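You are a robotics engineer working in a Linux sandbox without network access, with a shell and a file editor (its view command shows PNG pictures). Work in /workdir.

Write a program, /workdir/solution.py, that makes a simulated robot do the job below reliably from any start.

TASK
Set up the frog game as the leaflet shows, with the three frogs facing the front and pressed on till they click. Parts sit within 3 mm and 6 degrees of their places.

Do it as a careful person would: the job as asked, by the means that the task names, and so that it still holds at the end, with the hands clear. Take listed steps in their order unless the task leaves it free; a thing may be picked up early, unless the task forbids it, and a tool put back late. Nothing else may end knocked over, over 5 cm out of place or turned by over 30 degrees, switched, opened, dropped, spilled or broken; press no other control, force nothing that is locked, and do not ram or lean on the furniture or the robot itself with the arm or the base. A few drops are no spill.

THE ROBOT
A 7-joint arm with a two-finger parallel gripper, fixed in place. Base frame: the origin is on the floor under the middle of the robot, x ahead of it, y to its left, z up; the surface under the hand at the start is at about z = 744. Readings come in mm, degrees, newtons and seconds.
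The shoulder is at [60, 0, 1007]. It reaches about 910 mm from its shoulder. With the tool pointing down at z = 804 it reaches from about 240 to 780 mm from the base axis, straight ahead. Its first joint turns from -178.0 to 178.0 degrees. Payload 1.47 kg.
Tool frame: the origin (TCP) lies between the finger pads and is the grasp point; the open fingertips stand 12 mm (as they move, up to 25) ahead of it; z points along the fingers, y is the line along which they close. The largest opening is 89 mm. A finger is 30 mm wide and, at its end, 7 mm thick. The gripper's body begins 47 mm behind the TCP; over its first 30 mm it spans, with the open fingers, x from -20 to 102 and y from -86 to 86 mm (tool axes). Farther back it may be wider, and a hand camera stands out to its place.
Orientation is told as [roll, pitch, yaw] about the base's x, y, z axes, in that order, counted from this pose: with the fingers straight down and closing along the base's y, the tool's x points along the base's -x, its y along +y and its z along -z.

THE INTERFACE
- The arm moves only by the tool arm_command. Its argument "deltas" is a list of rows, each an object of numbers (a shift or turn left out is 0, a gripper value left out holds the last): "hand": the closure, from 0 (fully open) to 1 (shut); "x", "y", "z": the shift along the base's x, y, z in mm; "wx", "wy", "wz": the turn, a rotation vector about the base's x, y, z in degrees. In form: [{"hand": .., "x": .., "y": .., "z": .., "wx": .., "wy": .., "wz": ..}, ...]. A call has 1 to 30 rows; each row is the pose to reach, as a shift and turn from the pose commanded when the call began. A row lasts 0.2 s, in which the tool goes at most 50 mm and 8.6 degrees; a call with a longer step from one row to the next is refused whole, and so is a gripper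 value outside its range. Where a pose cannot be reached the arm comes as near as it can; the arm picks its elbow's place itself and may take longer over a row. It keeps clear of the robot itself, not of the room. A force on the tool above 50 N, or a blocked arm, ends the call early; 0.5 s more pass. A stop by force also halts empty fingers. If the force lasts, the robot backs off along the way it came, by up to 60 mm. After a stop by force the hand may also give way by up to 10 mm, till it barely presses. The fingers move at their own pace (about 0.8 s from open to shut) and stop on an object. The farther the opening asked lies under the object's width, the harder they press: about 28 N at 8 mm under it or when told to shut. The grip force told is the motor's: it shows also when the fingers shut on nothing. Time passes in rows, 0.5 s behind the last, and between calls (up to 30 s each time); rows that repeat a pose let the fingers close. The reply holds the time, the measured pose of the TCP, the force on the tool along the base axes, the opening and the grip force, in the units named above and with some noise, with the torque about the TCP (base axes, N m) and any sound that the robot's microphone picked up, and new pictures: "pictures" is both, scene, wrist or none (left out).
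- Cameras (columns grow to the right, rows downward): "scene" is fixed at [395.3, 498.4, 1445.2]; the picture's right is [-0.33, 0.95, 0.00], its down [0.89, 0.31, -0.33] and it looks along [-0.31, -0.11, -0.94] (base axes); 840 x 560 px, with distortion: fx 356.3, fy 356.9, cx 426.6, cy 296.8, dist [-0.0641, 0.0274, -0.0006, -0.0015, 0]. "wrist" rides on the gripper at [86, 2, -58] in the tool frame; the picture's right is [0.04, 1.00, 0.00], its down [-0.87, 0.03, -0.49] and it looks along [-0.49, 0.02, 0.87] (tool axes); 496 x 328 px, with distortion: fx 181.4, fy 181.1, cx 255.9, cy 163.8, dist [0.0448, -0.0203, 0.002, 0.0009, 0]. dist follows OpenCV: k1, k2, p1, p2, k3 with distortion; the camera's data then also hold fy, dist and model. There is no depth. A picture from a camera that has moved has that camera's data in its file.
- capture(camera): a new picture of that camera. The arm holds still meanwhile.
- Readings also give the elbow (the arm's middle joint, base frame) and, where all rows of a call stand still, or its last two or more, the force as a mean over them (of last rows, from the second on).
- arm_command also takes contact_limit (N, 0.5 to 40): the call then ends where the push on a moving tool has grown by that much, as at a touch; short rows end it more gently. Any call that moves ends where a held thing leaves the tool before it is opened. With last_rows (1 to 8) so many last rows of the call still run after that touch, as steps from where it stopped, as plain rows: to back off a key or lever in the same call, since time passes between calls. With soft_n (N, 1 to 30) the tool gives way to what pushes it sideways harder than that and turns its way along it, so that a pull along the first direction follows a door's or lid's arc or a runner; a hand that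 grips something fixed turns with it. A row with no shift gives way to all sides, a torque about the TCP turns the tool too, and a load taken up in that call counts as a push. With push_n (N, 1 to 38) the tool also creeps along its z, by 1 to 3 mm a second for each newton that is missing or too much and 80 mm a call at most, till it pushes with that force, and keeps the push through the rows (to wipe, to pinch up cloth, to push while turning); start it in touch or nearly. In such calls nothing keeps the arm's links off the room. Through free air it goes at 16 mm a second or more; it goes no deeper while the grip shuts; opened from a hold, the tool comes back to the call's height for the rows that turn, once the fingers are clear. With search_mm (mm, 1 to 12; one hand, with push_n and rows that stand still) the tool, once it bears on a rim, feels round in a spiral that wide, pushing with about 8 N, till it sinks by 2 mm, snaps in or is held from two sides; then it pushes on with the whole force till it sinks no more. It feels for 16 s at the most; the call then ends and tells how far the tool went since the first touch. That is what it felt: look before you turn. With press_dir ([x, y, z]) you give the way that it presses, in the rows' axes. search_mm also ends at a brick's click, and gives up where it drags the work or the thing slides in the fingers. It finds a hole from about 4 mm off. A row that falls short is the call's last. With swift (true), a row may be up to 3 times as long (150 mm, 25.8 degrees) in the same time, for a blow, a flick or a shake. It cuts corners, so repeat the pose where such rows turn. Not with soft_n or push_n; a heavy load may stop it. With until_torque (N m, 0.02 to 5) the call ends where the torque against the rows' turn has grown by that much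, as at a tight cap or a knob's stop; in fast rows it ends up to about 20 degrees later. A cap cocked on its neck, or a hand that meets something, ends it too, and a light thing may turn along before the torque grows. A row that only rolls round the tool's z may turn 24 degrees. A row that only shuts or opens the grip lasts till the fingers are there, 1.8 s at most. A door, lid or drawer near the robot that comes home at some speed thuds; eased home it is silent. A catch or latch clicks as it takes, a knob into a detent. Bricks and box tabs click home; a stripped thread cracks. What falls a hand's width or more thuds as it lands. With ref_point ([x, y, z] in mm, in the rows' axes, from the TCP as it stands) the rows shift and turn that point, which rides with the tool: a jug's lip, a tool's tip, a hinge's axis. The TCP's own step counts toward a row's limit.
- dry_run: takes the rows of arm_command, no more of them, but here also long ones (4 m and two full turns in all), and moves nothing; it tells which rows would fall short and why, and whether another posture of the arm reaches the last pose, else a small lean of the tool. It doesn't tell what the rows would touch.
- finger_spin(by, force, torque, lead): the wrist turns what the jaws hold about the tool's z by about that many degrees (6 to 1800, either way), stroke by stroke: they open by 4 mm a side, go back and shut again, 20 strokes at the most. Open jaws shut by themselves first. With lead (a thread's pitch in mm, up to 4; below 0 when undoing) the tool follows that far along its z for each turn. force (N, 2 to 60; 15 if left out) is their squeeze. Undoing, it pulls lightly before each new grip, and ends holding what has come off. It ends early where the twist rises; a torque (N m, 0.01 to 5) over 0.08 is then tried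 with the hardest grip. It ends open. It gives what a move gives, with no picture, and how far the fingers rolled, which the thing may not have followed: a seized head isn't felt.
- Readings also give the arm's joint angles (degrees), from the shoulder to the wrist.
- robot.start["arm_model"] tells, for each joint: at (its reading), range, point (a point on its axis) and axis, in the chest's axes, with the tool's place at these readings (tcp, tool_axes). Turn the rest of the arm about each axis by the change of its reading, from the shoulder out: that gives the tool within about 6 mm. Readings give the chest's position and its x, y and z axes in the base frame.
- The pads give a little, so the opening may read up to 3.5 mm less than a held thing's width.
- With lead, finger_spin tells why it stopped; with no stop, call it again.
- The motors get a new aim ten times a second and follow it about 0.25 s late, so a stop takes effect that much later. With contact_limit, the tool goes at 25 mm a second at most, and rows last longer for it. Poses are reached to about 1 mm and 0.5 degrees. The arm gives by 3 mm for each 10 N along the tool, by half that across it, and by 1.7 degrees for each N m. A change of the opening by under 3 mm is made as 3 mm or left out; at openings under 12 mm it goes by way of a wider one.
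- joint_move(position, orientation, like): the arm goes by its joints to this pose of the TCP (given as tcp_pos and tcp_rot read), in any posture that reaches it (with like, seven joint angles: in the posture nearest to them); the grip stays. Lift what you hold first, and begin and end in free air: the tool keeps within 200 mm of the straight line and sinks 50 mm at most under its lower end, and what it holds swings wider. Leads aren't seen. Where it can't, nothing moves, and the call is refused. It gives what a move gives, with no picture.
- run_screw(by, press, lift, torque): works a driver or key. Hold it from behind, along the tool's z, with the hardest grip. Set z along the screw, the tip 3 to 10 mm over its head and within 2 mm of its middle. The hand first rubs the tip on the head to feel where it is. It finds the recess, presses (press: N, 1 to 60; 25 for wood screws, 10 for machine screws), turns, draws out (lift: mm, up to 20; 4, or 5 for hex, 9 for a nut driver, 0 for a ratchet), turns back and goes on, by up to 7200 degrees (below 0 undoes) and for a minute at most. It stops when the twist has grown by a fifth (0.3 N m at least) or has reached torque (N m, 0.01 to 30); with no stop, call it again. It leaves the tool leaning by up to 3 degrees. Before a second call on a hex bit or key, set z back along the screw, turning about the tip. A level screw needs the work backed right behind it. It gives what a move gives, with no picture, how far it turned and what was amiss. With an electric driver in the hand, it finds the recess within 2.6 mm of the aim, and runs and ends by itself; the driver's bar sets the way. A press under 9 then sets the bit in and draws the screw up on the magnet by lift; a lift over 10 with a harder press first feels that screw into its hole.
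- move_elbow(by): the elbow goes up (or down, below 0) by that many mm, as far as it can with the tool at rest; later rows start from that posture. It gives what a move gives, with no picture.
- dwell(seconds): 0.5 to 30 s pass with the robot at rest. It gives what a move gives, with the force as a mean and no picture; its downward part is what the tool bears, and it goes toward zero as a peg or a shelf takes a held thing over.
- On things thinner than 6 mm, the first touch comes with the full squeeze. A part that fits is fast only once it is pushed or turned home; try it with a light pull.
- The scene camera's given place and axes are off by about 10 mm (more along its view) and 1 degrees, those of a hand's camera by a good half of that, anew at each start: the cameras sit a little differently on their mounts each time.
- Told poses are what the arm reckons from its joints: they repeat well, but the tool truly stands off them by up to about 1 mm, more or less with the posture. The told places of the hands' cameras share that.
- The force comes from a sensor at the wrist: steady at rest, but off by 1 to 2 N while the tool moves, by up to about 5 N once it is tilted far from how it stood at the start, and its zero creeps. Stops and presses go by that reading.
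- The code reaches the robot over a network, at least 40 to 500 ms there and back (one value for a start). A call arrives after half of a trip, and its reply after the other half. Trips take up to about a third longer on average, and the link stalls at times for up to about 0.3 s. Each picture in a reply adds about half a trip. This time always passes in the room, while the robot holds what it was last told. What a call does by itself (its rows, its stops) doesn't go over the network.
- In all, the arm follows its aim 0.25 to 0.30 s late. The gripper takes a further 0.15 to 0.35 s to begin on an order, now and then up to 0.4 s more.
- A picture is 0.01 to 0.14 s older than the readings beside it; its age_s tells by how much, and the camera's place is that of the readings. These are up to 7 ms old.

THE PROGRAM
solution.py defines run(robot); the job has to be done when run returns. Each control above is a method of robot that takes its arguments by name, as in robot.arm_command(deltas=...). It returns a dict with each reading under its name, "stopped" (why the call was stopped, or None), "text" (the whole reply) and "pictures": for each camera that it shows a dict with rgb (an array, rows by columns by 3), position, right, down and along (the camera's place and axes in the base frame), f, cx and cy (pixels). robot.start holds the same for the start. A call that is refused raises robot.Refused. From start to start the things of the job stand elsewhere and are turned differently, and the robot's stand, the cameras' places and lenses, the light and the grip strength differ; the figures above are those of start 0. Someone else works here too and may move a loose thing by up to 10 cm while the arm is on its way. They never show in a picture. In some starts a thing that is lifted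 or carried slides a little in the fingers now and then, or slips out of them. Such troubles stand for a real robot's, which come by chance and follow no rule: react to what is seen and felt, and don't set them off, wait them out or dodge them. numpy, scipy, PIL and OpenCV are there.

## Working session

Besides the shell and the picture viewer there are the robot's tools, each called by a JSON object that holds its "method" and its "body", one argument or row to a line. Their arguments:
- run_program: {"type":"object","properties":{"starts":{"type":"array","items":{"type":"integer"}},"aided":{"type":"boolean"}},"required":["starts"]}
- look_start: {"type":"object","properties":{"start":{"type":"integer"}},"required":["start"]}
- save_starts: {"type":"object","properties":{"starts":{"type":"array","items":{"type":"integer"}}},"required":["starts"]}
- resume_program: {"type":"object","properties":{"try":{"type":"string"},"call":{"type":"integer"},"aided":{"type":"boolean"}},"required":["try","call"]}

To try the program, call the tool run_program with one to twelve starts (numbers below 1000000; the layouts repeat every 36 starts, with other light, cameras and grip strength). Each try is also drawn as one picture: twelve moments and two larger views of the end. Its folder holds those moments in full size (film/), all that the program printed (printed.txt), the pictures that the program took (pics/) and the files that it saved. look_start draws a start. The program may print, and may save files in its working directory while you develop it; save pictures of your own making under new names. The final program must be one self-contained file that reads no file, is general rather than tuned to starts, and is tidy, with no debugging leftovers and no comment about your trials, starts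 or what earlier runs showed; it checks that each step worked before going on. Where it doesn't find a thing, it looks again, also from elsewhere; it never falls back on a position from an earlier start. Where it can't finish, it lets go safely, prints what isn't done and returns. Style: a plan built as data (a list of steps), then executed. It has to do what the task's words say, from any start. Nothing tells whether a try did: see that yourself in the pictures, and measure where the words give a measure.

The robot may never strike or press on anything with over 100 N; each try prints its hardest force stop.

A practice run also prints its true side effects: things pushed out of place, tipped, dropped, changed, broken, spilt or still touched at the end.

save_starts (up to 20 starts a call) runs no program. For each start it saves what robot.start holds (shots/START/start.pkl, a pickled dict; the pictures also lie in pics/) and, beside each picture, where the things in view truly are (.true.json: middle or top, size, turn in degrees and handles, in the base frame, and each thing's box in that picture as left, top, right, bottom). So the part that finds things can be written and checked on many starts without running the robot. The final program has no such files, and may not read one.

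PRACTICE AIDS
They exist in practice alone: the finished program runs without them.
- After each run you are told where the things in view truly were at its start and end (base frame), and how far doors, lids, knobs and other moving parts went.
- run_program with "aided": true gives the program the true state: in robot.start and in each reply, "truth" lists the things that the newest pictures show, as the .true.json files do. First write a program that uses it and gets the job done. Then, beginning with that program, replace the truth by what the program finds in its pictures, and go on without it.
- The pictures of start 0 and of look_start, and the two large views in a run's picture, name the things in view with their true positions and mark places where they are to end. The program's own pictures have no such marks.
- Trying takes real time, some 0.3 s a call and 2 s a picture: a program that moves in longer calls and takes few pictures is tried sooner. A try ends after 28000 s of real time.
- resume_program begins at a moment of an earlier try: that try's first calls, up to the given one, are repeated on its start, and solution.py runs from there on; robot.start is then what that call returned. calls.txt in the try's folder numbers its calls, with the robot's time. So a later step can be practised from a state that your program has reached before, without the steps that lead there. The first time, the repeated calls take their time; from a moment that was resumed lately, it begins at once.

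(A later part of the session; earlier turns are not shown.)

```bash
cd /workdir && cat src/30_arm.py src/60_planner.py
```

```text
# ---------------------------------------------------------------- the arm

DOWN = np.diag([-1.0, 1.0, -1.0])


class Kinematics:
    """The arm's joints, for stacks of poses, with the elbow up and the wrist bent one way."""

    def __init__(self, start):
        model, chest = start["arm_model"], np.array(start["chest position"])
        self.zero = np.array(model["at"])
        self.pivots = np.array(model["point"]) + chest
        self.axes = np.array([unit(a) for a in model["axis"]])
        self.tool = pose(model["tcp"] + chest, Rotation.from_matrix(np.transpose(model["tool_axes"])).as_matrix())
        self.low, self.high = (np.array(model["range"]) + (14, -14)).T
        self.low[3], self.high[3], self.low[5] = 8, 178, 14
        self.shoulder = self.pivots[1]

    def forward(self, joints):
        """Tool poses, and the pivots and axes of the joints."""
        angles = np.radians(joints - self.zero)[..., None, None]
        cross = np.cross(np.eye(3), self.axes[:, None])
        turns = np.eye(3) + np.sin(angles) * cross + (1 - np.cos(angles)) * (cross @ cross)
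        chain, pivots, axes = np.tile(np.eye(4), (len(joints), 1, 1)), [], []
        for i, (pivot, axis) in enumerate(zip(self.pivots, self.axes)):
            pivots.append(chain[:, :3, :3] @ pivot + chain[:, :3, 3])
            axes.append(chain[:, :3, :3] @ axis)
            chain[:, :3, :3] = chain[:, :3, :3] @ turns[:, i]
            chain[:, :3, 3] = pivots[-1] - chain[:, :3, :3] @ pivot
        return chain @ self.tool, np.stack(pivots, 1), np.stack(axes, 1)

    def solve(self, targets):
        """Joint angles for the poses, and which of the poses are in easy reach."""
        targets = np.asarray(targets)
        wrist = targets[:, :3, 3] - 247 * targets[:, :3, 2]
        joints = np.tile([0.0, 30, 0, 90, 0, 60, 0], (len(targets), 1))
        joints[:, 0] = heading((wrist - self.shoulder).T)
        used = [0, 1, 3, 4, 5]
        for _ in range(22):
            tools, pivots, axes = self.forward(joints)
            along = tools[:, :3, 2]
            here = tools[:, :3, 3] - 247 * along
            error = np.hstack([(wrist - here) / 200, targets[:, :3, 2] - along])
            jac = np.concatenate([np.cross(axes, here[:, None] - pivots) / 200, np.cross(axes, along[:, None])], 2)[:, used]
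            step = np.degrees(np.linalg.solve(jac @ jac.swapaxes(1, 2) + 1e-3 * np.eye(5), jac @ error[..., None])[..., 0])
            joints[:, used] += step / np.maximum(1, np.abs(step).max(1, keepdims=True) / 25)
            joints[:, 3], joints[:, 5] = np.maximum(joints[:, 3], 2), np.maximum(joints[:, 5], 5)
        roll = self.forward(joints)[0][:, :3, :3].swapaxes(1, 2) @ targets[:, :3, :3]
        joints[:, 6] = heading(roll[:, :, 0].T)
        return joints, (np.linalg.norm(error, axis=1) < 2e-3) & (joints > self.low).all(1) & (joints < self.high).all(1)


def between(a, b, length, angle):
    """Poses on the straight way from a to b, in steps no longer than given; b is the last."""
    way = np.r_[b[:3, 3] - a[:3, 3], rotvec(b[:3, :3] @ a[:3, :3].T)]
    count = int(max(np.linalg.norm(way[:3]) / length, np.linalg.norm(way[3:]) / angle)) + 1
    return [nudged(a, way * (i + 1) / count) for i in range(count)]


class Arm:
    """Moves to absolute poses and keeps the newest readings."""

    def __init__(self, robot):
        self.robot = robot
        self.clicks = []  # where the tool was at each click
        self.read(robot.start)
        self.aim = self.pose

    def read(self, reply):
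        self.pose = pose(reply["tcp_pos"], Rotation.from_euler("xyz", reply["tcp_rot"], degrees=True).as_matrix() @ DOWN)
        self.joints = np.array(reply["joint angles"])
        self.gap = reply["finger_gap"]
        self.force = np.array(reply["force"])
        if any(sound in str(reply.get("heard")) for sound in ("snap", "click")):
            self.clicks.append(self.pose[:3, 3])

    def follow(self, waypoints, gap=None, pace=45, rest=1, **options):
        """Goes through the poses. Returns why it stopped short, or None."""
        poses = []
        for point in waypoints:
            poses += between(poses[-1] if poses else self.aim, point, pace, 8.3)
        poses += poses[-1:] * rest
        for first in range(0, len(poses), 30):
            chunk = poses[first:first + 30]
            ways = [np.r_[p[:3, 3] - self.aim[:3, 3], rotvec(p[:3, :3] @ self.aim[:3, :3].T)].round(4) for p in chunk]
            grip = {} if gap is None else {"hand": float(np.clip(1 - gap / OPEN, 0, 1))}
            rows = [dict(zip(("x", "y", "z", "wx", "wy", "wz"), way.tolist()), **grip) for way in ways]
            reply = self.robot.arm_command(deltas=rows, **options)
            self.read(reply)
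            stop = reply["stopped"] or ("out of reach" if "out of reach" in reply["text"] else None)
            self.aim = self.pose if stop or "push_n" in options else chunk[-1]
            if stop and "left the tool" in stop:
                raise Dropped("it slipped out of the fingers")
            if stop:
                return stop.split(";")[0]
        return None

    def move(self, waypoints, within=(1.8, 1.0), **options):
        """Goes through free air, and corrects what error is left."""
        for _ in range(4):
            stop = self.follow(waypoints, **options)
            if stop or np.linalg.norm(self.force) > 11:
                raise Trouble(f"the hand was held up ({stop or 'by a force'})")
            if np.all(np.less(apart(self.pose, self.aim), within)):
                return
            self.aim, waypoints = self.pose, waypoints[-1:]

    def set_gap(self, gap):
        self.follow([self.aim], gap=gap, rest=0)

    def clicked_at(self, point):
        return any(np.linalg.norm((place - point)[:2]) < 35 for place in self.clicks)


# ---------------------------------------------------------------- ways, viewpoints and grips

HEADROOM = 68  # the hand travels at least this high, over any loose part


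@dataclass(eq=False)
class Grip:
    pose: np.ndarray  # of the tool, in the part's frame
    width: float
    gap: float        # the opening with which the fingers come and go
    cost: float


def grips(shape, floors):
    """The best grip from each direction that keeps the fingertips over some floors, given as (up, height of the origin)."""
    found = []
    for face, angle in itertools.product(shape.faces, range(-180, 180, 15)):
        axis, width, middle = face.axis, face.width, np.vstack(face.patches).mean(0)
        across = turn(axis, angle) @ unit(np.cross(np.eye(3)[np.abs(axis).argmin()], axis))
        along = np.cross(across, axis)
        if any(along @ up > -0.3 or abs(axis @ up) > 0.3 for up, _ in floors):
            continue
        tips = middle + patch((-16, 16, 17), (-16, 30, 47), 0)[:, :2] @ [across, along]

        def beside(points, half_width, behind, ahead):
            offsets = points - tips[:, None]
            return (np.abs(offsets @ across) < half_width) & (offsets @ along > behind) & (offsets @ along < ahead)

        cover = np.prod([beside(points, 13.5, -35, -0.5).mean(1) for points in face.patches], axis=0) ** (1 / len(face.patches))
        cover -= 0.003 * np.abs((tips - middle) @ across) + 0.001 * np.abs((tips - middle) @ along - 12)
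        cover[beside(shape.points[np.abs((shape.points - middle) @ axis) > width / 2 + 0.8], 18, -100, 2).any(1)] = 0
        cover[beside(shape.points, 30, -200, -62).any(1)] = 0
        for up, height in floors:
            corner = max(12.5 * abs(across @ up), 15.5 * abs(across @ up) + 3 * along @ up) + (width / 2 + 12) * abs(axis @ up)
            cover[tips @ up + height - corner < 2.5] = 0
        if cover.max() > 0.25:
            tcp = tips[cover.argmax()] - along * fingertip(width - 2)
            found += [Grip(pose(tcp, np.transpose([side * across, side * axis, along])), width, width + spare, face.cost + 2 * (1 - cover.max()) + 6 / spare)
                      for side in (1, -1) for spare in (14, 7)]
    return found


@dataclass
class Transfer:
    """One pick and place."""
    source: np.ndarray
    grip: Grip
    destination: np.ndarray
    final: bool
    cost: float


class Planner:
    def __init__(self, start):
        self.kinematics = Kinematics(start)
        self.floor = ROUGH_TABLE + 90
        self.scene = None

    def room(self, tools, joints, blocks, apart_from=(), held=None):
        """For each tool pose, how far the hand, the forearm and a held part stay from the things and from the floor."""
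        pivots = self.kinematics.forward(joints)[1]
        forearm = pivots[:, 5:6] + (pivots[:, 3:4] - pivots[:, 5:6]) * np.array([[0], [0.25], [0.5]])
        parts = [solids(tools, blocks), (forearm, np.broadcast_to(np.eye(3), forearm.shape + (3,)), np.full(forearm.shape, 55.0))]
        parts += [solids(pose(-sag * Z) @ tools @ held.pose, held.shape.blocks) for sag in (0, 12)] if held else []
        moving = tuple(np.concatenate(column, axis=1) for column in zip(*parts))
        lowest = (moving[0][..., 2] - (np.abs(moving[1][..., 2, :]) * moving[2]).sum(-1)).min(1)
        return clearance(moving, self.scene.obstacles(*apart_from)) if self.scene else np.full(len(tools), 30), lowest - self.floor

    def check(self, tools, blocks, held=None):
        """Joint angles, clearance and height for each tool pose; the clearance is far below zero where it is out of reach."""
        tools = np.array(tools)
        joints, reached = self.kinematics.solve(tools)
        room, height = self.room(tools, joints, blocks, held=held)
        return joints, np.where(reached, room, -99), height

    def exits(self, tool, blocks, held):
        """Straight ways from a pose into free air, as (length, last pose, its joint angles)."""
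        inward = unit((self.kinematics.shoulder - tool[:3, 3]) * (1, 1, 0))
        needed = np.clip(self.check([tool], blocks, held)[1][0] - 0.5, -20, 8)
        ways = [between(tool, shifted(tool, up * Z + back), 25, 90)
                for up in (0, 40, 90, 150, 220) for back in (0 * Z, 90 * inward, -70 * inward, -60 * tool[:3, 2])]
        results = (np.split(column, np.cumsum([len(way) for way in ways])) for column in self.check(np.concatenate(ways), blocks, held))
        return [(apart(tool, way[-1])[0], way[-1], joints[-1]) for way, joints, room, height in zip(ways, *results)
                if room.min() > needed and room[-1] > 18 and height[-1] > HEADROOM + 2]

    def route(self, start, joints_now, end, blocks, held):
        """A clear way, straight out and then across by the joints, to a pose from which the end is straight ahead."""
        pairs = itertools.product([(-1, start, joints_now)] + self.exits(start, blocks, held), self.exits(end, blocks, held))
        for (_, first, a), (_, last, b) in sorted(pairs, key=lambda pair: pair[0][0] + pair[1][0]):
            joints = np.linspace(a, b, int(np.abs((b - a) / (1.5, 1.5, 3, 2, 5, 4, 7)).max()) + 2)
            tools = self.kinematics.forward(joints)[0]
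            room, height = self.room(tools, joints, blocks, held=held)
            if room.min() > 16 and height.min() > HEADROOM:
                return [first, first, *tools[2:-2:2], last]
        raise NoWay("there is no clear way")

    def camera_pose(self, eye, azimuth, roll, tilt):
        """The tool pose that puts the hand camera at a point; without roll the camera is on the far side of the hand."""
        rot = turn(Z, azimuth + 180 + roll) @ turn(Y, tilt) @ DOWN
        return pose(eye - rot @ CAMERA, rot)

    def vantage(self, thing, joints_now, earlier, blocks):
        """A nearby tool pose with a clear view of a thing, from another side than the earlier views."""
        point, radius = thing.centre, thing.shape.radius
        azimuth, tools, distances = heading(point - self.kinematics.shoulder), [], []
        for roll, tilt, farther in itertools.product(range(-150, 151, 30), (-15, 5, 25, 45, 60), (0, 60, 130)):
            tool = self.camera_pose(point, azimuth, roll, tilt)
            tools.append(shifted(tool, tool[:3, :3] @ GAZE * -(150 + 0.6 * radius + farther)))
            distances.append(farther)
        joints, room, height = self.check(tools, blocks)
        costs = np.abs(joints - joints_now).max(1) / 120 + np.array(distances) / 80 + awkwardness(joints)
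        costs[(room < 22) | (height < HEADROOM + 3)] = np.inf
        spread = disc(*point[:2], 0.8 * radius, point[2], 8)
        for i in np.flatnonzero(np.isfinite(costs)):
            eye = apply(tools[i], CAMERA)
            costs[i] += 4 * hidden(eye, spread, self.scene.obstacles(thing)).mean()
            costs[i] -= 4 * min([np.linalg.norm(unit(eye - point) - unit(view.eye - point)) for view in earlier] + [0.75])
        if np.isinf(costs.min()):
            raise NoWay("there is no place to look from")
        return tools[costs.argmin()]

    def costs(self, thing, places, choices):
        """What each grip costs with the thing in each place: infinite where the hand can't come, go and lift."""
        out = np.full((len(places), len(choices)), np.inf)
        for column, grip in enumerate(choices):
            tools = np.array(places) @ grip.pose
            ways = np.array([[shifted(tool, shift) for shift in (0, -22 * tool[:3, 2], -45 * tool[:3, 2], 20 * Z, 45 * Z)] for tool in tools])
            joints, reached = self.kinematics.solve(ways.reshape(-1, 4, 4))
            fine = reached.reshape(-1, 5).all(1)
            if fine.any():
                joints = joints.reshape(-1, 5, 7)[fine]
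                room, height = (column.reshape(-1, 5).min(1) for column in self.room(
                    ways[fine].reshape(-1, 4, 4), joints.reshape(-1, 7), hand_blocks(grip.gap, grip.width - 2), [thing]))
                lean = np.degrees(np.arccos(np.clip(-tools[fine, 2, 2], -1, 1)))
                cost = (lean / 50) ** 2 + 0.5 * (lean > 5) + 2 / np.maximum(room, 0.5) + awkwardness(joints[:, 0])
                out[fine, column] = np.where((room > 1) & (height > 1), cost, np.inf)
        return out

    def free_spots(self, thing, count):
        """Places on the table with room around them, in easy reach and not far from the thing."""
        scene = self.scene
        points = scene.grid[::5, ::5][scene.inset[::5, ::5] > 45 + thing.shape.radius]
        reach = np.linalg.norm((points - self.kinematics.shoulder)[:, :2], axis=1)
        probes = solids(np.array([pose(point) for point in points]), np.array([[(0, 0, 0), (0, 0, 10.0)]]))
        worth = clearance(probes, scene.obstacles(thing), 80 + thing.shape.radius)
        worth = np.where(worth > thing.shape.radius + 20, worth, -np.inf)
        worth -= np.maximum(np.abs(reach - 520) - 110, 0) + 0.08 * np.linalg.norm(points - thing.centre, axis=1)
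        while count and np.isfinite(worth.max()):
            spot, count = points[worth.argmax()], count - 1
            worth[np.linalg.norm(points - spot, axis=1) < 110] = -np.inf
            yield spot

    def transfer(self, thing, goal, may_regrip=True):
        """The first move of the cheapest way to the goal, if need be by way of setting the thing down and regripping."""
        shape = thing.shape
        lying = (thing.pose[2, :3], thing.pose[2, 3] - self.scene.ground(thing.centre))
        upright = (Z, shape.raised)
        sources, goals = ([where @ pose(rot=rot) for rot in shape.likenesses] for where in (thing.pose, goal))
        choices, stops, best = grips(shape, [lying, upright]), [], Transfer(None, None, None, False, np.inf)
        for regripping in (False, True):
            if regripping:
                choices += grips(shape, [lying]) + grips(shape, [upright]) if lying[0][2] < 0.98 else []
                stances = [rest for rest in shape.resting() if rest[2, :3] @ (Z + lying[0]) > 0.93 + lying[0][2]][bool(shape.holder):]
                stops = [pose(spot, turn(Z, yaw)) @ stance for spot in self.free_spots(thing, 3) for stance in stances for yaw in range(0, 360, 30)]
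            if not choices:
                continue
            first, onward = np.split(self.costs(thing, sources + goals + stops, choices), [len(sources)])
            onward[:len(goals)] += [10 * (1 + grip.pose[2, 2]) + 100 * abs(grip.pose[2, 1]) for grip in choices]
            handling = np.array([grip.cost for grip in choices]) + 1
            to_go = np.r_[np.zeros(len(goals)), np.full(len(stops), np.inf)]
            for _ in range(3):
                by_grip = handling + (onward + to_go[:, None]).min(0)
                to_go[len(goals):] = (onward + by_grip).min(1)[len(goals):]
            source, grip = np.unravel_index((first + by_grip).argmin(), first.shape)
            end = (onward[:, grip] + to_go).argmin()
            best = Transfer(sources[source], choices[grip], (goals + stops)[end], end < len(goals), first[source, grip] + by_grip[grip])
            if best.cost < 6 or not may_regrip:
                break
        return best


def awkwardness(joints):
    """A cost for a stretched arm, a straight wrist and joints near their ends."""
    return (np.maximum(45 - joints[:, 3], 0) / 25) ** 2 + (np.maximum(30 - joints[:, 5], 0) / 20) ** 2 + ((joints[:, [4, 6]] / 170) ** 4).sum(1)
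```

```bash
cd /workdir && cat src/70_game.py src/80_plan.py src/90_run.py
```

```text
# ---------------------------------------------------------------- looking and handling

class Game:
    """The robot at work on the game."""

    def __init__(self, robot):
        self.robot, self.arm, self.planner = robot, Arm(robot), Planner(robot.start)
        self.mount = np.eye(4)  # how the hand camera sits against its told pose
        self.scene = None
        self.part = None        # the part that was picked up last
        self.held = None        # how it sits in the tool frame, while it is in the fingers
        self.origin = None      # the transfer with which it was picked up
        self.surveys = 0

    def look(self):
        view = View(self.robot.capture(camera="wrist")["pictures"]["wrist"], self.arm.pose, self.arm.gap, self.mount)
        if self.scene:
            self.scene.study(view)
        return view

    def go(self, target, gap=None):
        """Travels to a pose; near other things it feels its way."""
        gaps = self.arm.gap, gap or self.arm.gap
        way = self.planner.route(self.arm.aim, self.arm.joints, target, hand_blocks(max(gaps), min(gaps)), self.held)
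        self.arm.move(way, gap=gap)
        if apart(way[-1], target)[0] > 1:
            self.arm.move([target], contact_limit=7)

    def tour(self, stations):
        """Pictures from those of the camera's (azimuth, distance, height, tilt) stations that can be reached."""
        for azimuth, distance, height, tilt in stations:
            eye = self.planner.kinematics.shoulder * (1, 1, 0) + turn(Z, azimuth) @ (distance, 0, ROUGH_TABLE + height)
            with suppress(NoWay):
                self.go(self.planner.camera_pose(eye, azimuth, 0, tilt), OPEN)
                yield self.look()

    def inspect(self, thing, count, earlier=()):
        """Makes up a number of close pictures of a thing from different sides."""
        views = list(earlier)
        while len(views) < count:
            self.go(self.planner.vantage(thing, self.arm.joints, views, hand_blocks(self.arm.gap)))
            views.append(self.look())
        return views

    def get_bearings(self):
        """Finds the base, calibrates the camera on it and surveys the table."""
        shoulder, overview = self.planner.kinematics.shoulder, []
        azimuths = sorted(range(-95, 130, 35), key=lambda azimuth: abs(azimuth - heading(self.arm.pose[:3, 3] - shoulder)))
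        for view in self.tour((azimuth, distance, 400, tilt) for distance, tilt in ((500, 20), (560, 30)) for azimuth in azimuths):
            overview.append(view)
            views = [view]
            base, scale, mount, agreement = calibrate(views, find_base(view, ROUGH_TABLE + DECK), 0.96, np.eye(4))
            for roll, tilt, distance in ((0, 30, 260), (65, 10, 230), (140, 30, 240), (0, 0, 220), (-65, 40, 250), (-140, 10, 230)):
                if agreement < 0.55:
                    break
                tool = self.planner.camera_pose(base[:3, 3], heading(base[:3, 3] - shoulder), roll, tilt)
                with suppress(NoWay):
                    self.go(tool @ pose(-distance * GAZE))
                    views.append(self.look())
                    base, scale, mount, agreement = calibrate(views, base, scale, mount)
            if agreement > 0.55 and len(views) > 3:
                self.mount, views = mount, overview[:-1] + views
                for earlier in views:
                    earlier.camera = earlier.told @ mount
                views += self.circuit(base)
                self.planner.scene = self.scene = Scene(base, scale, views)
                self.planner.floor = self.scene.table
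                return self.scene.take_stock(views)
        raise Trouble("the game's base is not to be seen")

    def circuit(self, base):
        """Pictures of the table around the base, from other stations each time."""
        middle, rise = heading(base[:3, 3] - self.planner.kinematics.shoulder) + 11 * np.sin(2 * self.surveys), 25 * (self.surveys % 3)
        self.surveys += 1
        return list(self.tour([(middle + side, 490, 290 + rise, 5) for side in (35, 10, -15, -40, -65)]
                              + [(middle + side, 660, 300 + rise, 22) for side in (-58, -38, -18, 5, 35)]))

    def survey(self):
        views = self.circuit(self.scene.base.pose) + self.inspect(self.scene.base, 3)
        self.scene.track_base(views)
        self.scene.take_stock(views)

    def locate(self, thing, views=()):
        """Looks closely at a loose part from two sides, and follows it if it has moved."""
        for _ in range(3):
            expected = thing.centre
            views = self.inspect(thing, 2, views)
            if self.scene.ground(expected) > self.scene.table:
                self.scene.track_base(views)
            self.scene.follow_up(thing, views)
            if np.linalg.norm(thing.centre - expected) < 40:
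                return
            views = ()

    def pick(self, thing, transfer):
        """Takes a last look, grips the part and lifts it clear."""
        grip, name = transfer.grip, thing.shape.name
        tool = transfer.source @ grip.pose
        self.go(tool @ pose(-45 * Z), grip.gap)
        seen, rating = self.scene.refit(thing, [self.look()])
        if rating < 0.2 or np.linalg.norm(seen.centre - thing.centre) > 3.5:
            raise Trouble(f"the {name} has moved")
        self.arm.move([tool], within=(0.9, 0.6), contact_limit=4)
        self.arm.set_gap(grip.width - 12)
        gap = self.arm.gap
        if abs(gap - grip.width) > 4.5:
            self.release(grip.gap)
            raise Trouble(f"the fingers did not get hold of the {name}")
        self.scene.things.remove(thing)
        self.part, self.held, self.origin = thing, Thing(thing.shape, inverse(grip.pose)), transfer
        self.arm.move([shifted(tool, (thing.shape.raised + 20) * Z)], contact_limit=9)
        if abs(self.arm.gap - gap) > 3:
            raise Trouble(f"the {name} has slid in the fingers")

    def check_hold(self, view):
        """Sees how the part sits in the fingers by now. Tells whether that is clear."""
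        shape, tool, pads = self.held.shape, view.tool, pose(15 * Z)
        part = Thing(shape, tool @ self.held.pose)
        sighting = Sighting(shape, part.centre, [view], self.scene.things)
        options = dict(rough=False, stiffness=GRIPPED @ np.kron(np.eye(2), tool[:3, :3].T), leeway=6)
        fits = [sighting.fit(part, **options)]
        if fits[0][1] < 0.65:
            poses = (shifted(tool @ pads @ pose(rot=turn(Y, angle)) @ inverse(pads) @ self.held.pose, -sag * Z)
                     for sag in (0, 7, 14, 21) for angle in (-32, -16, 0, 16, 32))
            fits += [sighting.fit(Thing(shape, where), **options) for where in poses]
        seen, agreement = max(fits, key=lambda fit: fit[1] - sum(apart(fit[0].pose, part.pose)) / 250)
        if agreement > 0.5 and (np.linalg.norm(seen.centre - part.centre) > 2 or apart(seen.pose, part.pose)[1] > 1 + 50 / shape.radius):
            self.held.pose = inverse(tool) @ seen.pose
        return agreement > 0.5

    def put(self, place, travel):
        """Lowers the held part into a place, feeling for the opening if need be, and lets go."""
        arm, name = self.arm, self.held.shape.name
        for _ in range(4):
            hover = shifted(place @ inverse(self.held.pose), (travel + 30) * Z)
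            self.go(hover)
            view = self.look()
            if not self.check_hold(view) and travel and not self.held.shape.holder:
                raise Trouble(f"the {name} has shifted in the fingers")
            if self.scene.ground(place[:3, 3]) > self.scene.table:
                place = self.scene.track_base([view], Thing(self.held.shape, view.tool @ self.held.pose)) @ place
            tool = place @ inverse(self.held.pose)
            if np.any(np.greater(apart(hover, shifted(tool, (travel + 30) * Z)), (8, 6))):
                continue
            arm.move([shifted(tool, (travel + 5) * Z)], within=(0.45, 0.3) if travel else (2, 2), contact_limit=5)
            arm.follow([shifted(tool, -4 * Z)], pace=2.5, contact_limit=3.5)
            if travel and (arm.pose - tool)[2, 3] > SLACK:
                arm.follow([arm.aim], rest=2, push_n=8, search_mm=6, press_dir=[0, 0, -1])
            if (arm.pose - tool)[2, 3] < SLACK:
                return self.let_go(place)
            arm.move([shifted(arm.aim, ((tool - arm.aim)[2, 3] + travel + 20) * Z)], contact_limit=9)
        raise Trouble(f"the {name} does not go in")

    def let_go(self, place):
        self.part.pose, self.held = place, None
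        self.scene.things.append(self.part)
        self.release(self.origin.grip.gap)

    def release(self, gap):
        self.arm.set_gap(gap)
        self.arm.move([self.arm.aim @ pose(-45 * Z)], pace=12)

    def press(self, thing):
        """Holds a frog by its body, with the fingertips on its hind legs, and bears down till it clicks."""
        arm, shape = self.arm, thing.shape
        width = 0.65 * shape.faces[0].width
        choices = [Grip(pose((0, 2, shape.saddle + 2 + fingertip(width)), rot @ DOWN), width, width + 14, 0) for rot in EITHER_WAY]
        tool = thing.pose @ choices[self.planner.costs(thing, [thing.pose], choices).argmin()].pose
        self.go(shifted(tool, 40 * Z), width + 14)
        arm.follow([tool], contact_limit=4)
        if apart(arm.pose, tool)[0] > SLACK:
            raise Trouble(f"the fingers don't go over the {shape.name}")
        arm.set_gap(0)
        unloaded = arm.force * Z
        for _ in range(18):
            if arm.clicked_at(thing.centre) or (arm.force - unloaded)[2] > 40:
                break
            arm.follow([shifted(arm.aim, arm.force * (0.6, 0.6, 0) - 3 * Z)], rest=2)
        arm.follow([shifted(tool, (arm.pose - tool)[2, 3] * Z)], pace=8)
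        self.release(width + 14)
        if not arm.clicked_at(thing.centre):
            raise Trouble(f"the {shape.name} did not click")

    def bring(self, step):
        """Takes the handiest of the step's parts to its place, setting it down for a new grip where needed."""
        shape = self.scene.shapes[step.shape]
        if shape in self.scene.missing():
            self.survey()
        if self.scene.claim(step):
            return
        if not self.scene.loose(shape):
            raise Trouble(f"no {shape.name} is to be seen")
        thing = min(self.scene.loose(shape), key=lambda candidate: self.planner.transfer(candidate, self.scene.goal(step), False).cost)
        self.locate(thing)
        for _ in range(5):
            transfer = self.planner.transfer(thing, self.scene.goal(step))
            if np.isinf(transfer.cost):
                raise Trouble(f"the fingers can't get at the {shape.name}")
            self.pick(thing, transfer)
            self.put(transfer.destination, step.travel * transfer.final)
            self.locate(thing, [self.look()])
            if self.scene.claim(step):
                return
        raise Trouble(f"the {shape.name} does not come to sit in its place")

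    def perform(self, step):
        if not self.scene.claim(step):
            self.bring(step)
        thing = self.scene.placed[step]
        if step.clicks and not self.arm.clicked_at(thing.centre):
            self.press(thing)

    def recover(self, trouble):
        """Frees the hand after a mishap: a part goes back where it came from, and one that has slipped out is followed up."""
        arm = self.arm
        if not self.held:
            return arm.follow([arm.aim @ pose(-40 * Z)], contact_limit=10)
        try:
            if not isinstance(trouble, Dropped):
                return self.put(self.origin.source, TAB * bool(self.held.shape.holder))
        except Dropped:
            pass
        except Trouble:
            arm.follow([shifted(arm.aim, (self.scene.table - arm.aim[2, 3]) * Z)], contact_limit=4)
            return self.let_go(arm.pose @ self.held.pose)
        centre = apply(arm.pose, self.held.centre)
        self.let_go(shifted(arm.pose @ self.held.pose, (self.scene.ground(centre) + 15 - centre[2]) * Z))
        self.locate(self.part)


# ---------------------------------------------------------------- the plan

@dataclass(eq=False)
class Step:
    stage: int           # its number on the leaflet; within a stage the order is free
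    title: str
    shape: Shape
    place: np.ndarray    # on the base
    travel: float        # how far the part slides down into its place
    clicks: bool = False


PLAN = [
    Step(2, "green frog on the left", SMALL_FROG, pose((*PEGS[0], 0)), 10, clicks=True),
    Step(2, "green frog on the right", SMALL_FROG, pose((*PEGS[2], 0)), 10, clicks=True),
    Step(2, "gold frog in the middle", LARGE_FROG, pose((*PEGS[1], 0)), 10, clicks=True),
    Step(3, "paddle wheel in its cradle", WHEEL, pose((0, -40, 26.5)), 12),
    Step(4, "arch on the left", ARCH, pose((-75, -25, 0)), TAB),
    Step(4, "arch on the right", ARCH, pose((75, -25, 0)), TAB),
    Step(5, "lower gold ring on the left post", GOLD_RING, pose((*POSTS[0], 0)), 36),
    Step(5, "upper gold ring on the left post", GOLD_RING, pose((*POSTS[0], 10)), 26),
    Step(5, "lower silver ring on the right post", SILVER_RING, pose((*POSTS[1], 0)), 36),
    Step(5, "upper silver ring on the right post", SILVER_RING, pose((*POSTS[1], 10)), 26),
    Step(6, "back board", BACK_BOARD, pose((0, 102, 0)), TAB),
    Step(7, "side board on the left", SIDE_BOARD, pose((-146, 10, 0), turn(Z, 90)), TAB),
    Step(7, "side board on the right", SIDE_BOARD, pose((146, 10, 0), turn(Z, 90)), TAB),
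]



ATTEMPTS = 3


def attempt(game, step):
    """Tries a step a few times. Tells whether it is done."""
    for _ in range(ATTEMPTS):
        try:
            game.perform(step)
            return True
        except Trouble as trouble:
            print(f"{step.title}: {trouble}")
            with suppress(Trouble):
                game.recover(trouble)
    return False


def execute(game, plan):
    """Works through the plan, coming back to a failed step at the end of its stage. Returns the steps that are not done."""
    undone = []
    for _, stage in itertools.groupby(plan, lambda step: step.stage):
        failed = [step for step in stage if not attempt(game, step)]
        undone += [step for step in failed if not attempt(game, step)]
    return undone


def run(robot):
    game = Game(robot)
    game.get_bearings()
    undone = execute(game, PLAN)
    print("Not done: " + ", ".join(step.title for step in undone) if undone else "The game is set up.")
```

```bash
cd /workdir && cat src/40_vision.py src/50_scene.py
```

```text
# ---------------------------------------------------------------- pictures

CELL = 4  # the step of maps of the ground


def sample(image, pixels):
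    pixels = np.float32(pixels)
    return cv2.remap(image, pixels[..., 0], pixels[..., 1], cv2.INTER_LINEAR, borderMode=cv2.BORDER_REPLICATE)


def grown(mask, by):
    return cv2.dilate(np.uint8(mask), np.ones((2 * by + 1,) * 2))


class Palette:
    """Tells colours apart by their hue: red and blue against green, as logarithms, which is the same in light and shade."""

    def __init__(self, white, table, wood):
        self.white = white
        table, wood = (np.median(self.hue(pixels), axis=0) for pixels in (table, wood))
        ranges = {"table": (0.85 * table, 1.5 * table), "wood": (0.85 * wood, 1.3 * wood), "pale": ((-0.07, 0.15), (0.1, -0.18)),
                  "gold": ((0.03, -0.4), (0, -2.5), (0.6, -2.5)), "red": ((0.65, -0.05), (2.5, 1), (2.5, -2.5), (0.7, -0.35)),
                  "green": (table - (0.17, 0.3), (-2.5, -1.1), (-2, -2.5)), "blue": ((-0.15, 0.4), (-2.5, 2.5), (-0.5, 2.5))}
        charts = {colour: cv2.fillPoly(np.ones((500, 500), np.uint8), [np.int32(self.place(np.array(hues)))], 0) for colour, hues in ranges.items()}
        self.distances = {colour: cv2.distanceTransform(chart, cv2.DIST_L2, 5) for colour, chart in charts.items()}

    def hue(self, rgb):
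        logs = np.log((rgb + 8) / (self.white + 8))
        return logs[..., ::2] - logs[..., 1:2]

    @staticmethod
    def place(hues):
        return 250 + 100 * hues

    def rate(self, rgb, colour, rivals):
        """How much more like the colour than like its rivals each pixel is, from -1 to 1; dark ones tell nothing."""
        smooth = cv2.GaussianBlur(rgb, (0, 0), 0.6)
        lead = np.min([self.distances[rival] for rival in rivals if rival != colour], axis=0) - self.distances[colour]
        rating = sample(np.clip(lead / 8, -1, 1), self.place(self.hue(smooth)))
        if colour == "pale":
            rating = np.minimum(rating, np.maximum(smooth[..., 1] / 30 - 2.5, 0))
        return rating * np.clip(smooth.max(-1) / 20 - 1, 0, 1)


class View:
    """A picture of the hand camera, and where it was taken from."""

    def __init__(self, picture, tool, gap, mount=np.eye(4)):
        self.picture, self.tool = picture, tool
        self.rgb = np.float32(picture["rgb"])
        axes = np.transpose([picture["right"], picture["down"], picture["along"]])
        self.told = pose(picture["position"], Rotation.from_matrix(axes).as_matrix())
        self.camera = self.told @ mount
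        self.hand = solids(tool, hand_blocks(gap)[:11])
        self.evidence = {}

    @property
    def eye(self):
        return self.camera[:3, 3]

    def project(self, points, camera=None):
        local = apply(inverse(self.camera if camera is None else camera), points)
        x, y = (local[..., i] / np.maximum(local[..., 2], 0.01) for i in (0, 1))
        lens, (k1, k2, p1, p2, _) = self.picture, self.picture["dist"]
        square = x * x + y * y
        near, square = square < 5, np.minimum(square, 3)
        gain = 1 + k1 * square + k2 * square ** 2 + 2 * (p1 * y + p2 * x) * near
        return np.stack([lens["f"] * (x * gain + p2 * square) + lens["cx"], lens["fy"] * (y * gain + p1 * square) + lens["cy"]], -1)

    def rays(self):
        """The directions in which every other pixel of every other row looks."""
        lens = self.picture
        pixels = np.stack(np.meshgrid(*(np.arange(0.5, size, 2) for size in self.rgb.shape[1::-1])), -1)
        matrix = np.array([[lens["f"], 0, lens["cx"]], [0, lens["fy"], lens["cy"]], [0, 0, 1]])
        flat = cv2.undistortPoints(pixels.reshape(-1, 1, 2), matrix, np.array(lens["dist"], float)).reshape(pixels.shape)
        rays = flat @ self.camera[:3, :2].T + self.camera[:3, 2]
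        return rays / np.linalg.norm(rays, axis=-1, keepdims=True)

    def enlarged(self, mask):
        return cv2.resize(np.uint8(mask), self.rgb.shape[1::-1], interpolation=cv2.INTER_NEAREST)

    def shows(self, points, obstacles=None):
        """Which of the points are in the picture and not behind the hand or an obstacle."""
        pixels = self.project(points)
        seen = ((pixels > 3) & (pixels < np.array(self.rgb.shape[1::-1]) - 4)).all(-1)
        seen[seen] = ~hidden(self.eye, points[seen], self.hand if obstacles is None else joined([self.hand, obstacles]))
        return seen


def outline(view, thing, obstacles=None, step=2.0):
    """Visible points on a thing's outline, in its own frame, with their outward normals in the picture."""
    shape, corners = thing.shape, view.project(apply(thing.pose, thing.shape.points)).clip(-3000, 3000)
    firsts = np.cumsum([0] + [len(piece) for piece in shape.pieces])
    hulls = [a + cv2.convexHull(np.float32(corners[a:b]), returnPoints=False)[:, 0] for a, b in zip(firsts, firsts[1:])]
    tails, heads = np.concatenate(hulls), np.concatenate([np.roll(hull, -1) for hull in hulls])
    owner = np.repeat(range(len(hulls)), [len(hull) for hull in hulls])
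    sides = shape.points[heads] - shape.points[tails]
    spacing = step * np.linalg.norm(thing.centre - view.eye) / view.picture["f"]
    run = np.r_[0, np.cumsum(np.linalg.norm(sides, axis=1))]
    side, share = np.divmod(np.interp(np.arange(0, run[-1], spacing), run, range(len(run))), 1)
    side = side.astype(int)
    points = shape.points[tails[side]] + sides[side] * share[:, None]
    pixels = view.project(apply(thing.pose, points))
    normals = (view.project(apply(thing.pose, points + 1e-3 * sides[side])) - pixels)[:, ::-1] * (1, -1)
    normals /= np.linalg.norm(normals, axis=1, keepdims=True) + 1e-12
    keep = view.shows(apply(thing.pose, points), obstacles)
    if shape.name != "base":
        out = (corners[heads] - corners[tails])[:, ::-1] * (1, -1)
        out /= np.linalg.norm(out, axis=1, keepdims=True) + 1e-12
        for offset, margin in ((0, -0.1), (1.5, 0.3)):
            beyond = (pixels + offset * normals) @ out.T - (corners[tails] * out).sum(1)
            beyond[owner[side][:, None] == owner] = 1
            keep &= np.maximum.reduceat(beyond, np.searchsorted(owner, range(len(hulls))), axis=1).min(1) > margin
    return points[keep], normals[keep]


def profiles(image, pixels, normals, along):
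    lines = pixels[:, None] + normals[:, None] * along[:, None]
    return sum(sample(image, lines + normals[:, None, ::-1] * (k, -k)) for k in (-1, 0, 1)) / 3


def edges(rgb, pixels, normals, reach):
    """How far out along each normal the sharpest change of colour lies, and whether there is one."""
    along = np.arange(-reach - 1.5, reach + 1.51, 0.5)
    line = profiles(rgb, pixels, normals, along)
    change = np.linalg.norm(line[:, :-4] + line[:, 1:-3] - line[:, 3:-1] - line[:, 4:], axis=2) / 2
    a, b, c, along = change[:, :-2], change[:, 1:-1], change[:, 2:], along[3:-3]
    best = (np.where((b >= a) & (b > c), b, 0) * np.exp(-0.5 * (along / reach) ** 2)).argmax(1)
    a, b, c = (column[np.arange(len(best)), best] for column in (a, b, c))
    return along[best] + 0.25 * np.clip((a - c) / np.minimum(a - 2 * b + c, -1e-9), -1, 1), (b >= a) & (b > c) & (b > 12)


def borders(evidence, pixels, normals, reach):
    """How far out along each normal a colour ends, and whether anything is known there."""
    along = np.arange(-reach, reach + 0.1, 0.5)
    line = profiles(evidence, pixels, normals, along)
    return along[(np.cumsum(line, axis=1) - 0.2 * np.abs(along)).argmax(1)] + 0.25, np.abs(line).mean(1) > 0.4


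@dataclass
class Match:
    """Points of an outline, and the edges in a picture that they belong on."""
    view: View
    points: np.ndarray
    pixels: np.ndarray
    normals: np.ndarray
    tried: int

    def misses(self, where, camera=None):
        return ((self.view.project(apply(where, self.points), camera) - self.pixels) * self.normals).sum(1)


def match(view, thing, reach, obstacles=None, evidence=None):
    points, normals = outline(view, thing, obstacles, max(1.5, reach / 3))
    pixels = view.project(apply(thing.pose, points))
    if not len(points):
        return Match(view, points, pixels, normals, 0)
    offsets, found = edges(view.rgb, pixels, normals, reach) if evidence is None else borders(evidence, pixels, normals, reach)
    return Match(view, points[found], (pixels + normals * offsets[:, None])[found], normals[found], len(points))


def silhouette(view, thing):
    mask = np.zeros(view.rgb.shape[:2], np.uint8)
    corners = np.int32(16 * view.project(apply(thing.pose, thing.shape.points)).clip(-1500, 1500))
    for piece in np.split(corners, np.cumsum([len(p) for p in thing.shape.pieces])[:-1]):
        cv2.fillConvexPoly(mask, cv2.convexHull(piece), 1, shift=4)
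    return mask


def unexplained(view, colour, things):
    """The evidence for a colour, leaving out the known things that have it."""
    masks = [silhouette(view, thing) for thing in things if thing.shape.colour == colour or (colour == "gold" and "holder" in thing.shape.name)]
    return view.evidence[colour] * (1 - grown(np.any(masks, axis=0), 2)) if masks else view.evidence[colour]


# How firmly a fit holds on to a guess: along x, y and z, and about them.
RESTING = np.diag([0.1, 0.1, 4, 3, 3, 0.1])
UPRIGHT = np.diag([0.05, 0.05, 30, 50, 50, 0.05])
KNOWN = np.diag([2, 2, 10, 10, 10, 3])
GRIPPED = np.diag([2, 6, 2, 20, 2, 20])


class Sighting:
    """What the best few pictures show of one thing near a place, less what other things hide or account for."""

    def __init__(self, shape, place, views, others, most=4):
        self.obstacles = joined([other.solids for other in others])
        ball = ellipsoid(place, np.array([0.7, 0.7, 0.15]) * shape.radius, corners=30)
        worth = np.array([view.shows(ball, self.obstacles).mean() ** 2 / np.linalg.norm(view.eye - place) for view in views])
        bearings = np.array([unit(view.eye - place) for view in views])
        self.evidence = {}
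        while len(self.evidence) < most and worth.max() > 0:
            view = views[worth.argmax()]
            worth *= np.linalg.norm(bearings - bearings[worth.argmax()], axis=1).clip(0, 0.6)
            rays, distance = view.rays(), np.linalg.norm(place - view.eye)
            points = view.eye + rays * np.minimum(distance, (place - view.eye)[2] / np.minimum(rays[..., 2:], -1e-6))
            covered = np.linalg.norm(view.eye + rays * distance - place, axis=-1) < 2 * shape.radius
            covered[covered] = hidden(view.eye, points[covered], joined([view.hand, self.obstacles]))
            self.evidence[view] = unexplained(view, shape.colour, others) * (1 - grown(view.enlarged(covered), 1))

    def support(self, thing):
        """How much of its colour the thing's silhouettes hold, and how well they set it off from the surroundings."""
        sums = np.array([0, 1e-6, 0, 1e-6])
        for view, evidence in self.evidence.items():
            mask, pixel = silhouette(view, thing), np.linalg.norm(view.eye - thing.centre) / view.picture["f"]
            inside, around = evidence[mask > 0], evidence[grown(mask, 4) > grown(mask, 1)]
            sums += np.array([inside.sum(), np.abs(inside).sum(), around.clip(0).sum(), np.abs(around).sum()]) * pixel ** 2
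        return sums[0], sums[0] / sums[1] - sums[2] / sums[3]

    def fit(self, thing, rough=True, stiffness=RESTING, leeway=3):
        """Moves the thing onto its outlines. Also returns the share of them that lies on edges."""
        if not self.evidence:
            return thing, 0
        size = max(thing.shape.radius * view.picture["f"] / np.linalg.norm(view.eye - thing.centre) for view in self.evidence)
        passes = [(round(np.clip(share * size, 3, 40)), True) for share in (0.35, 0.25, 0.15, 0.08)] * rough
        middle, state = pose(thing.centre, thing.pose[:3, :3]), np.zeros(6)

        def moved(v):
            return nudged(middle, state + v) @ pose(-thing.shape.centre)

        for reach, by_colour in passes + [(reach, False) for reach in (*range(leeway, 1, -1), 2)]:
            matches = [match(view, Thing(thing.shape, moved(0)), reach, self.obstacles, evidence if by_colour else None)
                       for view, evidence in self.evidence.items()]
            step, left = least_squares(lambda v: np.concatenate([m.misses(moved(v)) for m in matches]), 6, reach / 1.3,
                                       lambda v: np.r_[stiffness @ (state + v) * (reach if by_colour else 1), v / 3], 4)
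            state = state + step
        return Thing(thing.shape, moved(0)), (np.abs(left) < 0.8 + size / 150).sum() / max(20, sum(m.tried for m in matches))

    def identify(self, guesses, benefit=0, **options):
        """Fits the most promising guesses. Returns the best one with its rating, for which colour counts at least as `benefit`."""
        guesses = sorted(guesses, key=lambda guess: -self.support(guess)[0])
        fits = []
        while guesses and len(fits) < 8:
            fits.append(self.fit(guesses[0], **options))
            guesses = [guess for guess in guesses if apart(guess.pose, guesses[0].pose)[1] > 20]
        areas, fills = np.array([self.support(thing) for thing, _ in fits]).clip(0).T
        agreements = np.array([agreement for _, agreement in fits])
        best = (areas * agreements).argmax()
        return fits[best][0], max(fills[best], benefit) * agreements[best]


def ground_grid(middle, reach):
    cells = np.arange(-reach, reach, CELL)
    return middle + np.stack(np.meshgrid(cells, cells, [0]), -1)[:, :, 0]


def best_placement(grid, maps, patterns, yaws):
    """Where on a ground grid some patterns of polygons stand out best, each in its own map: the likeness and the pose."""
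    half = int(np.linalg.norm(np.vstack(patterns[0]), axis=1).max() / CELL) + 8
    maps = np.pad(np.float32(np.dstack(maps)), ((half, half), (half, half), (0, 0)))
    placements = []
    for yaw in yaws:
        layers = np.zeros((len(patterns), 2 * half + 1, 2 * half + 1), np.float32)
        for layer, polygons in zip(layers, patterns):
            cv2.fillPoly(layer, [np.int32(16 * (half + p @ turn(Z, -yaw)[:, :2] / CELL)) for p in polygons], 1, shift=4)
        template = np.dstack([cv2.GaussianBlur(layer, (0, 0), 1) - cv2.GaussianBlur(layer, (0, 0), 5) for layer in layers])
        _, likeness, _, at = cv2.minMaxLoc(cv2.matchTemplate(maps, template, cv2.TM_CCORR) / (template ** 2).sum())
        placements.append((likeness, pose(grid[at[1], at[0]], turn(Z, yaw))))
    return max(placements, key=lambda pair: pair[0])


def find_base(view, height):
    """The pose in which the base's warm top and dark holes match a picture best."""
    grid = ground_grid(view.eye + view.camera[:3, 2] * (height - view.eye[2]) / view.camera[2, 2], 420)
    logs, seen = np.log(sample(cv2.GaussianBlur(view.rgb, (0, 0), 0.7), view.project(grid)) + 10), view.shows(grid)
    warm = np.clip((logs[..., 0] - logs[..., 1]) * 4, -1, 1)
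    dark = np.minimum(cv2.morphologyEx(logs[..., 0], cv2.MORPH_BLACKHAT, np.ones((11, 11))), 1) * (cv2.blur(warm, (11, 11)) > 0)
    return best_placement(grid, [warm * seen, 15 * dark * seen], [[0.95 * BASE.pieces[0]], [0.95 * hole for hole in HOLES]], range(0, 360, 5))[1]


def calibrate(views, base, scale, mount):
    """Fits the base's pose and scale and the camera's mount to the pictures; also tells how well they agree."""
    state = np.r_[base[:3, 3], heading(base[:3, 0]), 100 * scale, mount[:3, 3], rotvec(mount[:3, :3])]

    def misses(v):
        where = pose(state[:3] + v[:3], turn(Z, state[3] + v[3]) * (1 + v[4] / state[4]))
        return np.concatenate([m.misses(where, m.view.told @ twist(state[5:] + v[5:])) for m in matches])

    for reach in (14, 12, 9, 7, 5, 3, 2, 2):
        thing = Thing(BASE.scaled(state[4] / 100), pose(state[:3], turn(Z, state[3])))
        for view in views:
            view.camera = view.told @ twist(state[5:])
        matches = [match(view, thing, reach) for view in views]
        step, left = least_squares(misses, 11, reach / 1.5, lambda v: np.r_[
            v / 10, (state[4] + v[4] - 96) / 2, (state[5:] + v[5:]) * (0.3, 0.3, 0.3, 2, 2, 2)], 5)
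        state = state + step
    agreement = (np.abs(left) < 0.7).sum() / max(1, sum(m.tried for m in matches))
    return pose(state[:3], turn(Z, state[3])), state[4] / 100, twist(state[5:]), agreement


# ---------------------------------------------------------------- what is on the table

SLACK = 5  # pegs, posts and slots set a part's place; one that is farther than this from its seat has not gone in


class Scene:
    """The table, the base and the things found so far."""

    def __init__(self, base, scale, views):
        self.scale = scale
        self.base = Thing(BASE.scaled(scale), base)
        self.things = [self.base]
        self.placed = {}  # the things that are in their places, by step
        self.shapes = {step.shape: step.shape.scaled(scale) for step in PLAN}
        self.table = base[2, 3] - DECK * scale
        self.grid = ground_grid(np.r_[base[:2, 3], self.table], 760)

        def pixels_at(points):
            points = apply(base, points * scale)
            return np.vstack([sample(view.rgb, view.project(points)[None])[0, view.shows(points, self.base.solids)] for view in views])

        pixels = np.vstack([view.rgb[::3, ::3].reshape(-1, 3) for view in views])
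        pixels = pixels[pixels.max(1) < 250]
        white = np.median(pixels[pixels.min(1) >= np.percentile(pixels.min(1), 97)], axis=0)
        self.palette = Palette(white, pixels_at(patch((-210, 210, 40), (-140, 180, 30), -DECK)), pixels_at(patch((-130, 130, 20), (0, 90, 8), 0)))
        bare = cv2.morphologyEx(np.uint8(self.footprints(views) < 0), cv2.MORPH_OPEN, np.ones((7, 7)))
        self.top = cv2.fillConvexPoly(np.zeros_like(bare), cv2.convexHull(cv2.findNonZero(bare)), 1)
        self.inset = cv2.distanceTransform(self.top, cv2.DIST_L2, 5) * CELL
        for view in views:
            self.study(view)

    def footprints(self, views):
        """A map of the table's plane: -1 where some picture shows it bare, 1 where none does, 0 where none shows it."""
        seen = np.array([view.shows(self.grid, self.obstacles()) for view in views])
        bare = np.array([sample(self.palette.rate(view.rgb, "table", self.palette.distances), view.project(self.grid)) > 0.9 for view in views])
        return seen.any(0) - 2.0 * (seen & bare).any(0)

    def on_map(self, chart, points):
        return sample(chart, (points[..., :2] - self.grid[0, 0, :2]) / CELL)

    def study(self, view):
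        """Rates a picture's pixels for the parts' colours; pale ones only count against the table."""
        rays = view.rays()
        wood, trimmings = (silhouette(view, Thing(shape.scaled(self.scale), self.base.pose)) for shape in (BODY, TRIMMINGS))
        colours = set(self.palette.distances)
        for colour in colours - {"table"}:
            on_base, off_base = (self.palette.rate(view.rgb, colour, rivals) for rivals in (colours, colours - {"wood"}))
            view.evidence[colour] = np.where(grown(wood, 2), on_base, off_base)
        for colour in ("gold", "pale"):
            view.evidence[colour] *= 1 - grown(trimmings, 1)
        view.evidence["pale"] *= view.enlarged(self.on_map(self.top, view.eye + rays * (self.table - view.eye[2]) / np.minimum(rays[..., 2:], -0.01)))

    def others(self, *things):
        return [thing for thing in self.things if thing not in things]

    def obstacles(self, *apart_from):
        return joined([thing.solids for thing in self.others(*apart_from)])

    def ground(self, points):
        """The height of the table or the base under each point."""
        local = apply(inverse(self.base.pose), points)[..., :2]
        return self.table + DECK * self.scale * (np.abs(local) < self.base.shape.blocks[0, 1, :2]).all(-1)

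    def find_leaflet(self, views):
        """The leaflet stands behind the base and faces the robot."""
        footprints = self.footprints(views)
        pale = np.max([sample(view.evidence["pale"], view.project(self.grid)) * view.shows(self.grid) for view in views], axis=0)
        paper = np.where(footprints > 0, cv2.blur(pale * (footprints > 0), (21, 21)), footprints)
        _, foot = best_placement(self.grid, [paper], [[rect(0, 0, 420, 46)]], heading(self.base.centre) + np.arange(-150, -30, 3))
        shapes = [LEAFLET.scaled(k) for k in np.arange(0.95, 1.16, 0.02)]
        sighting = Sighting(LEAFLET, foot[:3, 3] + 30 * Z, views, self.things, 6)
        fits = [sighting.fit(Thing(shape, foot @ next(shape.resting())), stiffness=UPRIGHT) for shape in shapes]
        return max(fits, key=lambda fit: sighting.support(fit[0])[1] + fit[1])[0]

    def find_holder(self, shape, contents, views):
        """Finds a holder by its footprint; what stands in its slots tells which way it is turned."""
        _, foot = best_placement(self.grid, [self.footprints(views) * self.top], [[rect(0, 0, *2 * shape.blocks[0, 1, :2])]], range(0, 180, 3))
        sighting = Sighting(shape, apply(foot, shape.centre), views, self.things, 6)
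        fits = [sighting.fit(Thing(shape, foot @ pose(rot=turn(Z, yaw))), False, UPRIGHT, 6) for yaw in (0, 90)]
        return max(fits, key=lambda fit: 2 * fit[1] + max(sighting.fit(Thing(contents, slot), False, KNOWN)[1] for slot in fit[0].slots))

    def spots(self, shape, views, height):
        """Places, at a height over the ground, where the pictures agree on the shape's colour."""
        points = self.grid.copy()
        points[..., 2] = self.ground(points) + height
        evidence = [sample(unexplained(view, shape.colour, self.things), view.project(points)) for view in views]
        likely = (np.max(evidence, axis=0) > 0.5) & (self.inset > 8)
        evidence = np.array([e[likely] * view.shows(points[likely], self.obstacles()) for e, view in zip(evidence, views)])
        likely[likely] = evidence.sum(0) > 0.3 + 0.35 * np.abs(evidence).sum(0)
        count, labels, stats, _ = cv2.connectedComponentsWithStats(cv2.morphologyEx(np.uint8(likely), cv2.MORPH_CLOSE, np.ones((3, 3))))
        areas = stats[:, cv2.CC_STAT_AREA] * CELL ** 2
        spots = []
        for label in sorted(range(1, count), key=lambda i: abs(np.log(areas[i] / shape.radius ** 2 / 1.8))):
            if areas[label] > 6 * shape.radius:
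                blurred = cv2.GaussianBlur(np.float32(labels == label), (0, 0), 0.7 * shape.radius / CELL)
                spots.append(points[blurred > 0.95 * blurred.max()].mean(0))
        return spots[:6]

    def hunt(self, shape, views, slot_credit=0):
        """Finds things of a shape that aren't known yet, with their ratings, the most convincing first."""
        rests = list(shape.resting())[bool(shape.holder):]
        yaws = range(0, 360 if len(rests) > 1 else 360 // len(shape.likenesses), 15)
        found = []
        for spot in self.spots(shape, views, np.mean([apply(rest, shape.centre)[2] for rest in rests]) + 2):
            foot = np.r_[spot[:2], self.ground(spot)]
            guesses = [Thing(shape, pose(foot, turn(Z, yaw)) @ rest) for rest in rests for yaw in yaws]
            found.append(Sighting(shape, spot, views, self.things).identify(guesses))
        for slot in (slot for thing in self.things if thing.shape.name == shape.holder for slot in thing.slots):
            if all(apart(slot, thing.pose)[0] > 12 for thing in self.things):
                guesses = [Thing(shape, slot @ pose(rot=rot)) for rot in EITHER_WAY]
                thing, rating = Sighting(shape, guesses[0].centre, views, self.things).identify(guesses, rough=False, stiffness=KNOWN, leeway=4)
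                found.append((thing, rating + slot_credit))
        return sorted(found, key=lambda pair: -pair[1])

    def loose(self, shape):
        return [thing for thing in self.others(*self.placed.values()) if thing.shape is shape]

    def missing(self):
        """The shapes of the parts whose whereabouts are unknown, the largest first."""
        shapes = Counter(self.shapes[step.shape] for step in PLAN) - Counter(thing.shape for thing in self.things)
        return sorted(shapes.elements(), key=lambda shape: -shape.radius)

    def refit(self, thing, views):
        """The thing as the pictures show it close to its known pose, with a rating."""
        return Sighting(thing.shape, thing.centre, views, self.others(thing)).identify([thing], 0.6, rough=False, stiffness=KNOWN, leeway=4)

    def follow_up(self, thing, views):
        """Brings a loose part's pose up to date, or forgets the part if the pictures don't show it."""
        found = [self.refit(thing, views)]
        self.things.remove(thing)
        if found[0][1] < (0.65 if len(thing.shape.rests) > 3 else 0.45):
            found += self.hunt(thing.shape, views)
        seen, rating = max(found, key=lambda pair: (pair[1] > 0.25, pair[1] - apart(pair[0].pose, thing.pose)[0] / 400))
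        if rating <= 0.25:
            raise Trouble(f"the {thing.shape.name} is not where it was")
        thing.pose = seen.pose
        self.things.append(thing)

    def take_stock(self, views):
        """Forgets the things that are no longer where they were, and looks for all that are missing."""
        for thing in self.others(self.base, *self.placed.values()):
            if self.refit(thing, views)[1] < 0.3:
                self.things.remove(thing)
        known = [thing.shape.name for thing in self.things]
        if LEAFLET.name not in known:
            self.things.append(self.find_leaflet(views))
        for shape, contents in ((BOARD_HOLDER, SIDE_BOARD), (ARCH_HOLDER, ARCH)):
            if shape.name not in known:
                self.things.append(self.find_holder(shape.scaled(self.scale), self.shapes[contents], views)[0])
        for shape in self.missing():
            self.things += [thing for thing, rating in self.hunt(shape, views, 0.2)[:1] if rating >= 0.2]

    def goal(self, step):
        return self.base.pose @ pose(step.place[:3, 3] * self.scale, step.place[:3, :3])

    def claim(self, step):
        """Tells whether a part is in the step's place, and counts it as placed from then on."""
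        goal = self.goal(step)
        for thing, rot in itertools.product(self.loose(self.shapes[step.shape]), step.shape.likenesses):
            if step not in self.placed and np.all(np.less(apart(thing.pose @ pose(rot=rot), goal), (SLACK, 10))):
                thing.pose, self.placed[step] = goal, thing
        return step in self.placed

    def track_base(self, views, *in_the_way):
        """Refits the base. If it has moved, the parts on it go along. Returns that move."""
        sighting = Sighting(self.base.shape, self.base.centre + 5 * Z, views, self.others(self.base) + list(in_the_way))
        seen, agreement = sighting.fit(self.base, False, UPRIGHT, 5)
        if agreement < 0.5:
            seen, agreement = sighting.fit(Thing(self.base.shape, find_base(views[-1], self.base.centre[2])), False, UPRIGHT, 14)
        if agreement < 0.5 or np.all(np.less(apart(seen.pose, self.base.pose), (1.5, 0.5))):
            return np.eye(4)
        change = pose(np.r_[seen.centre[:2], self.base.centre[2]], turn(Z, heading(seen.pose[:, 0]))) @ inverse(self.base.pose)
        for thing in [thing for thing in self.things if self.ground(thing.centre) > self.table]:
            thing.pose = change @ thing.pose
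        return change
```

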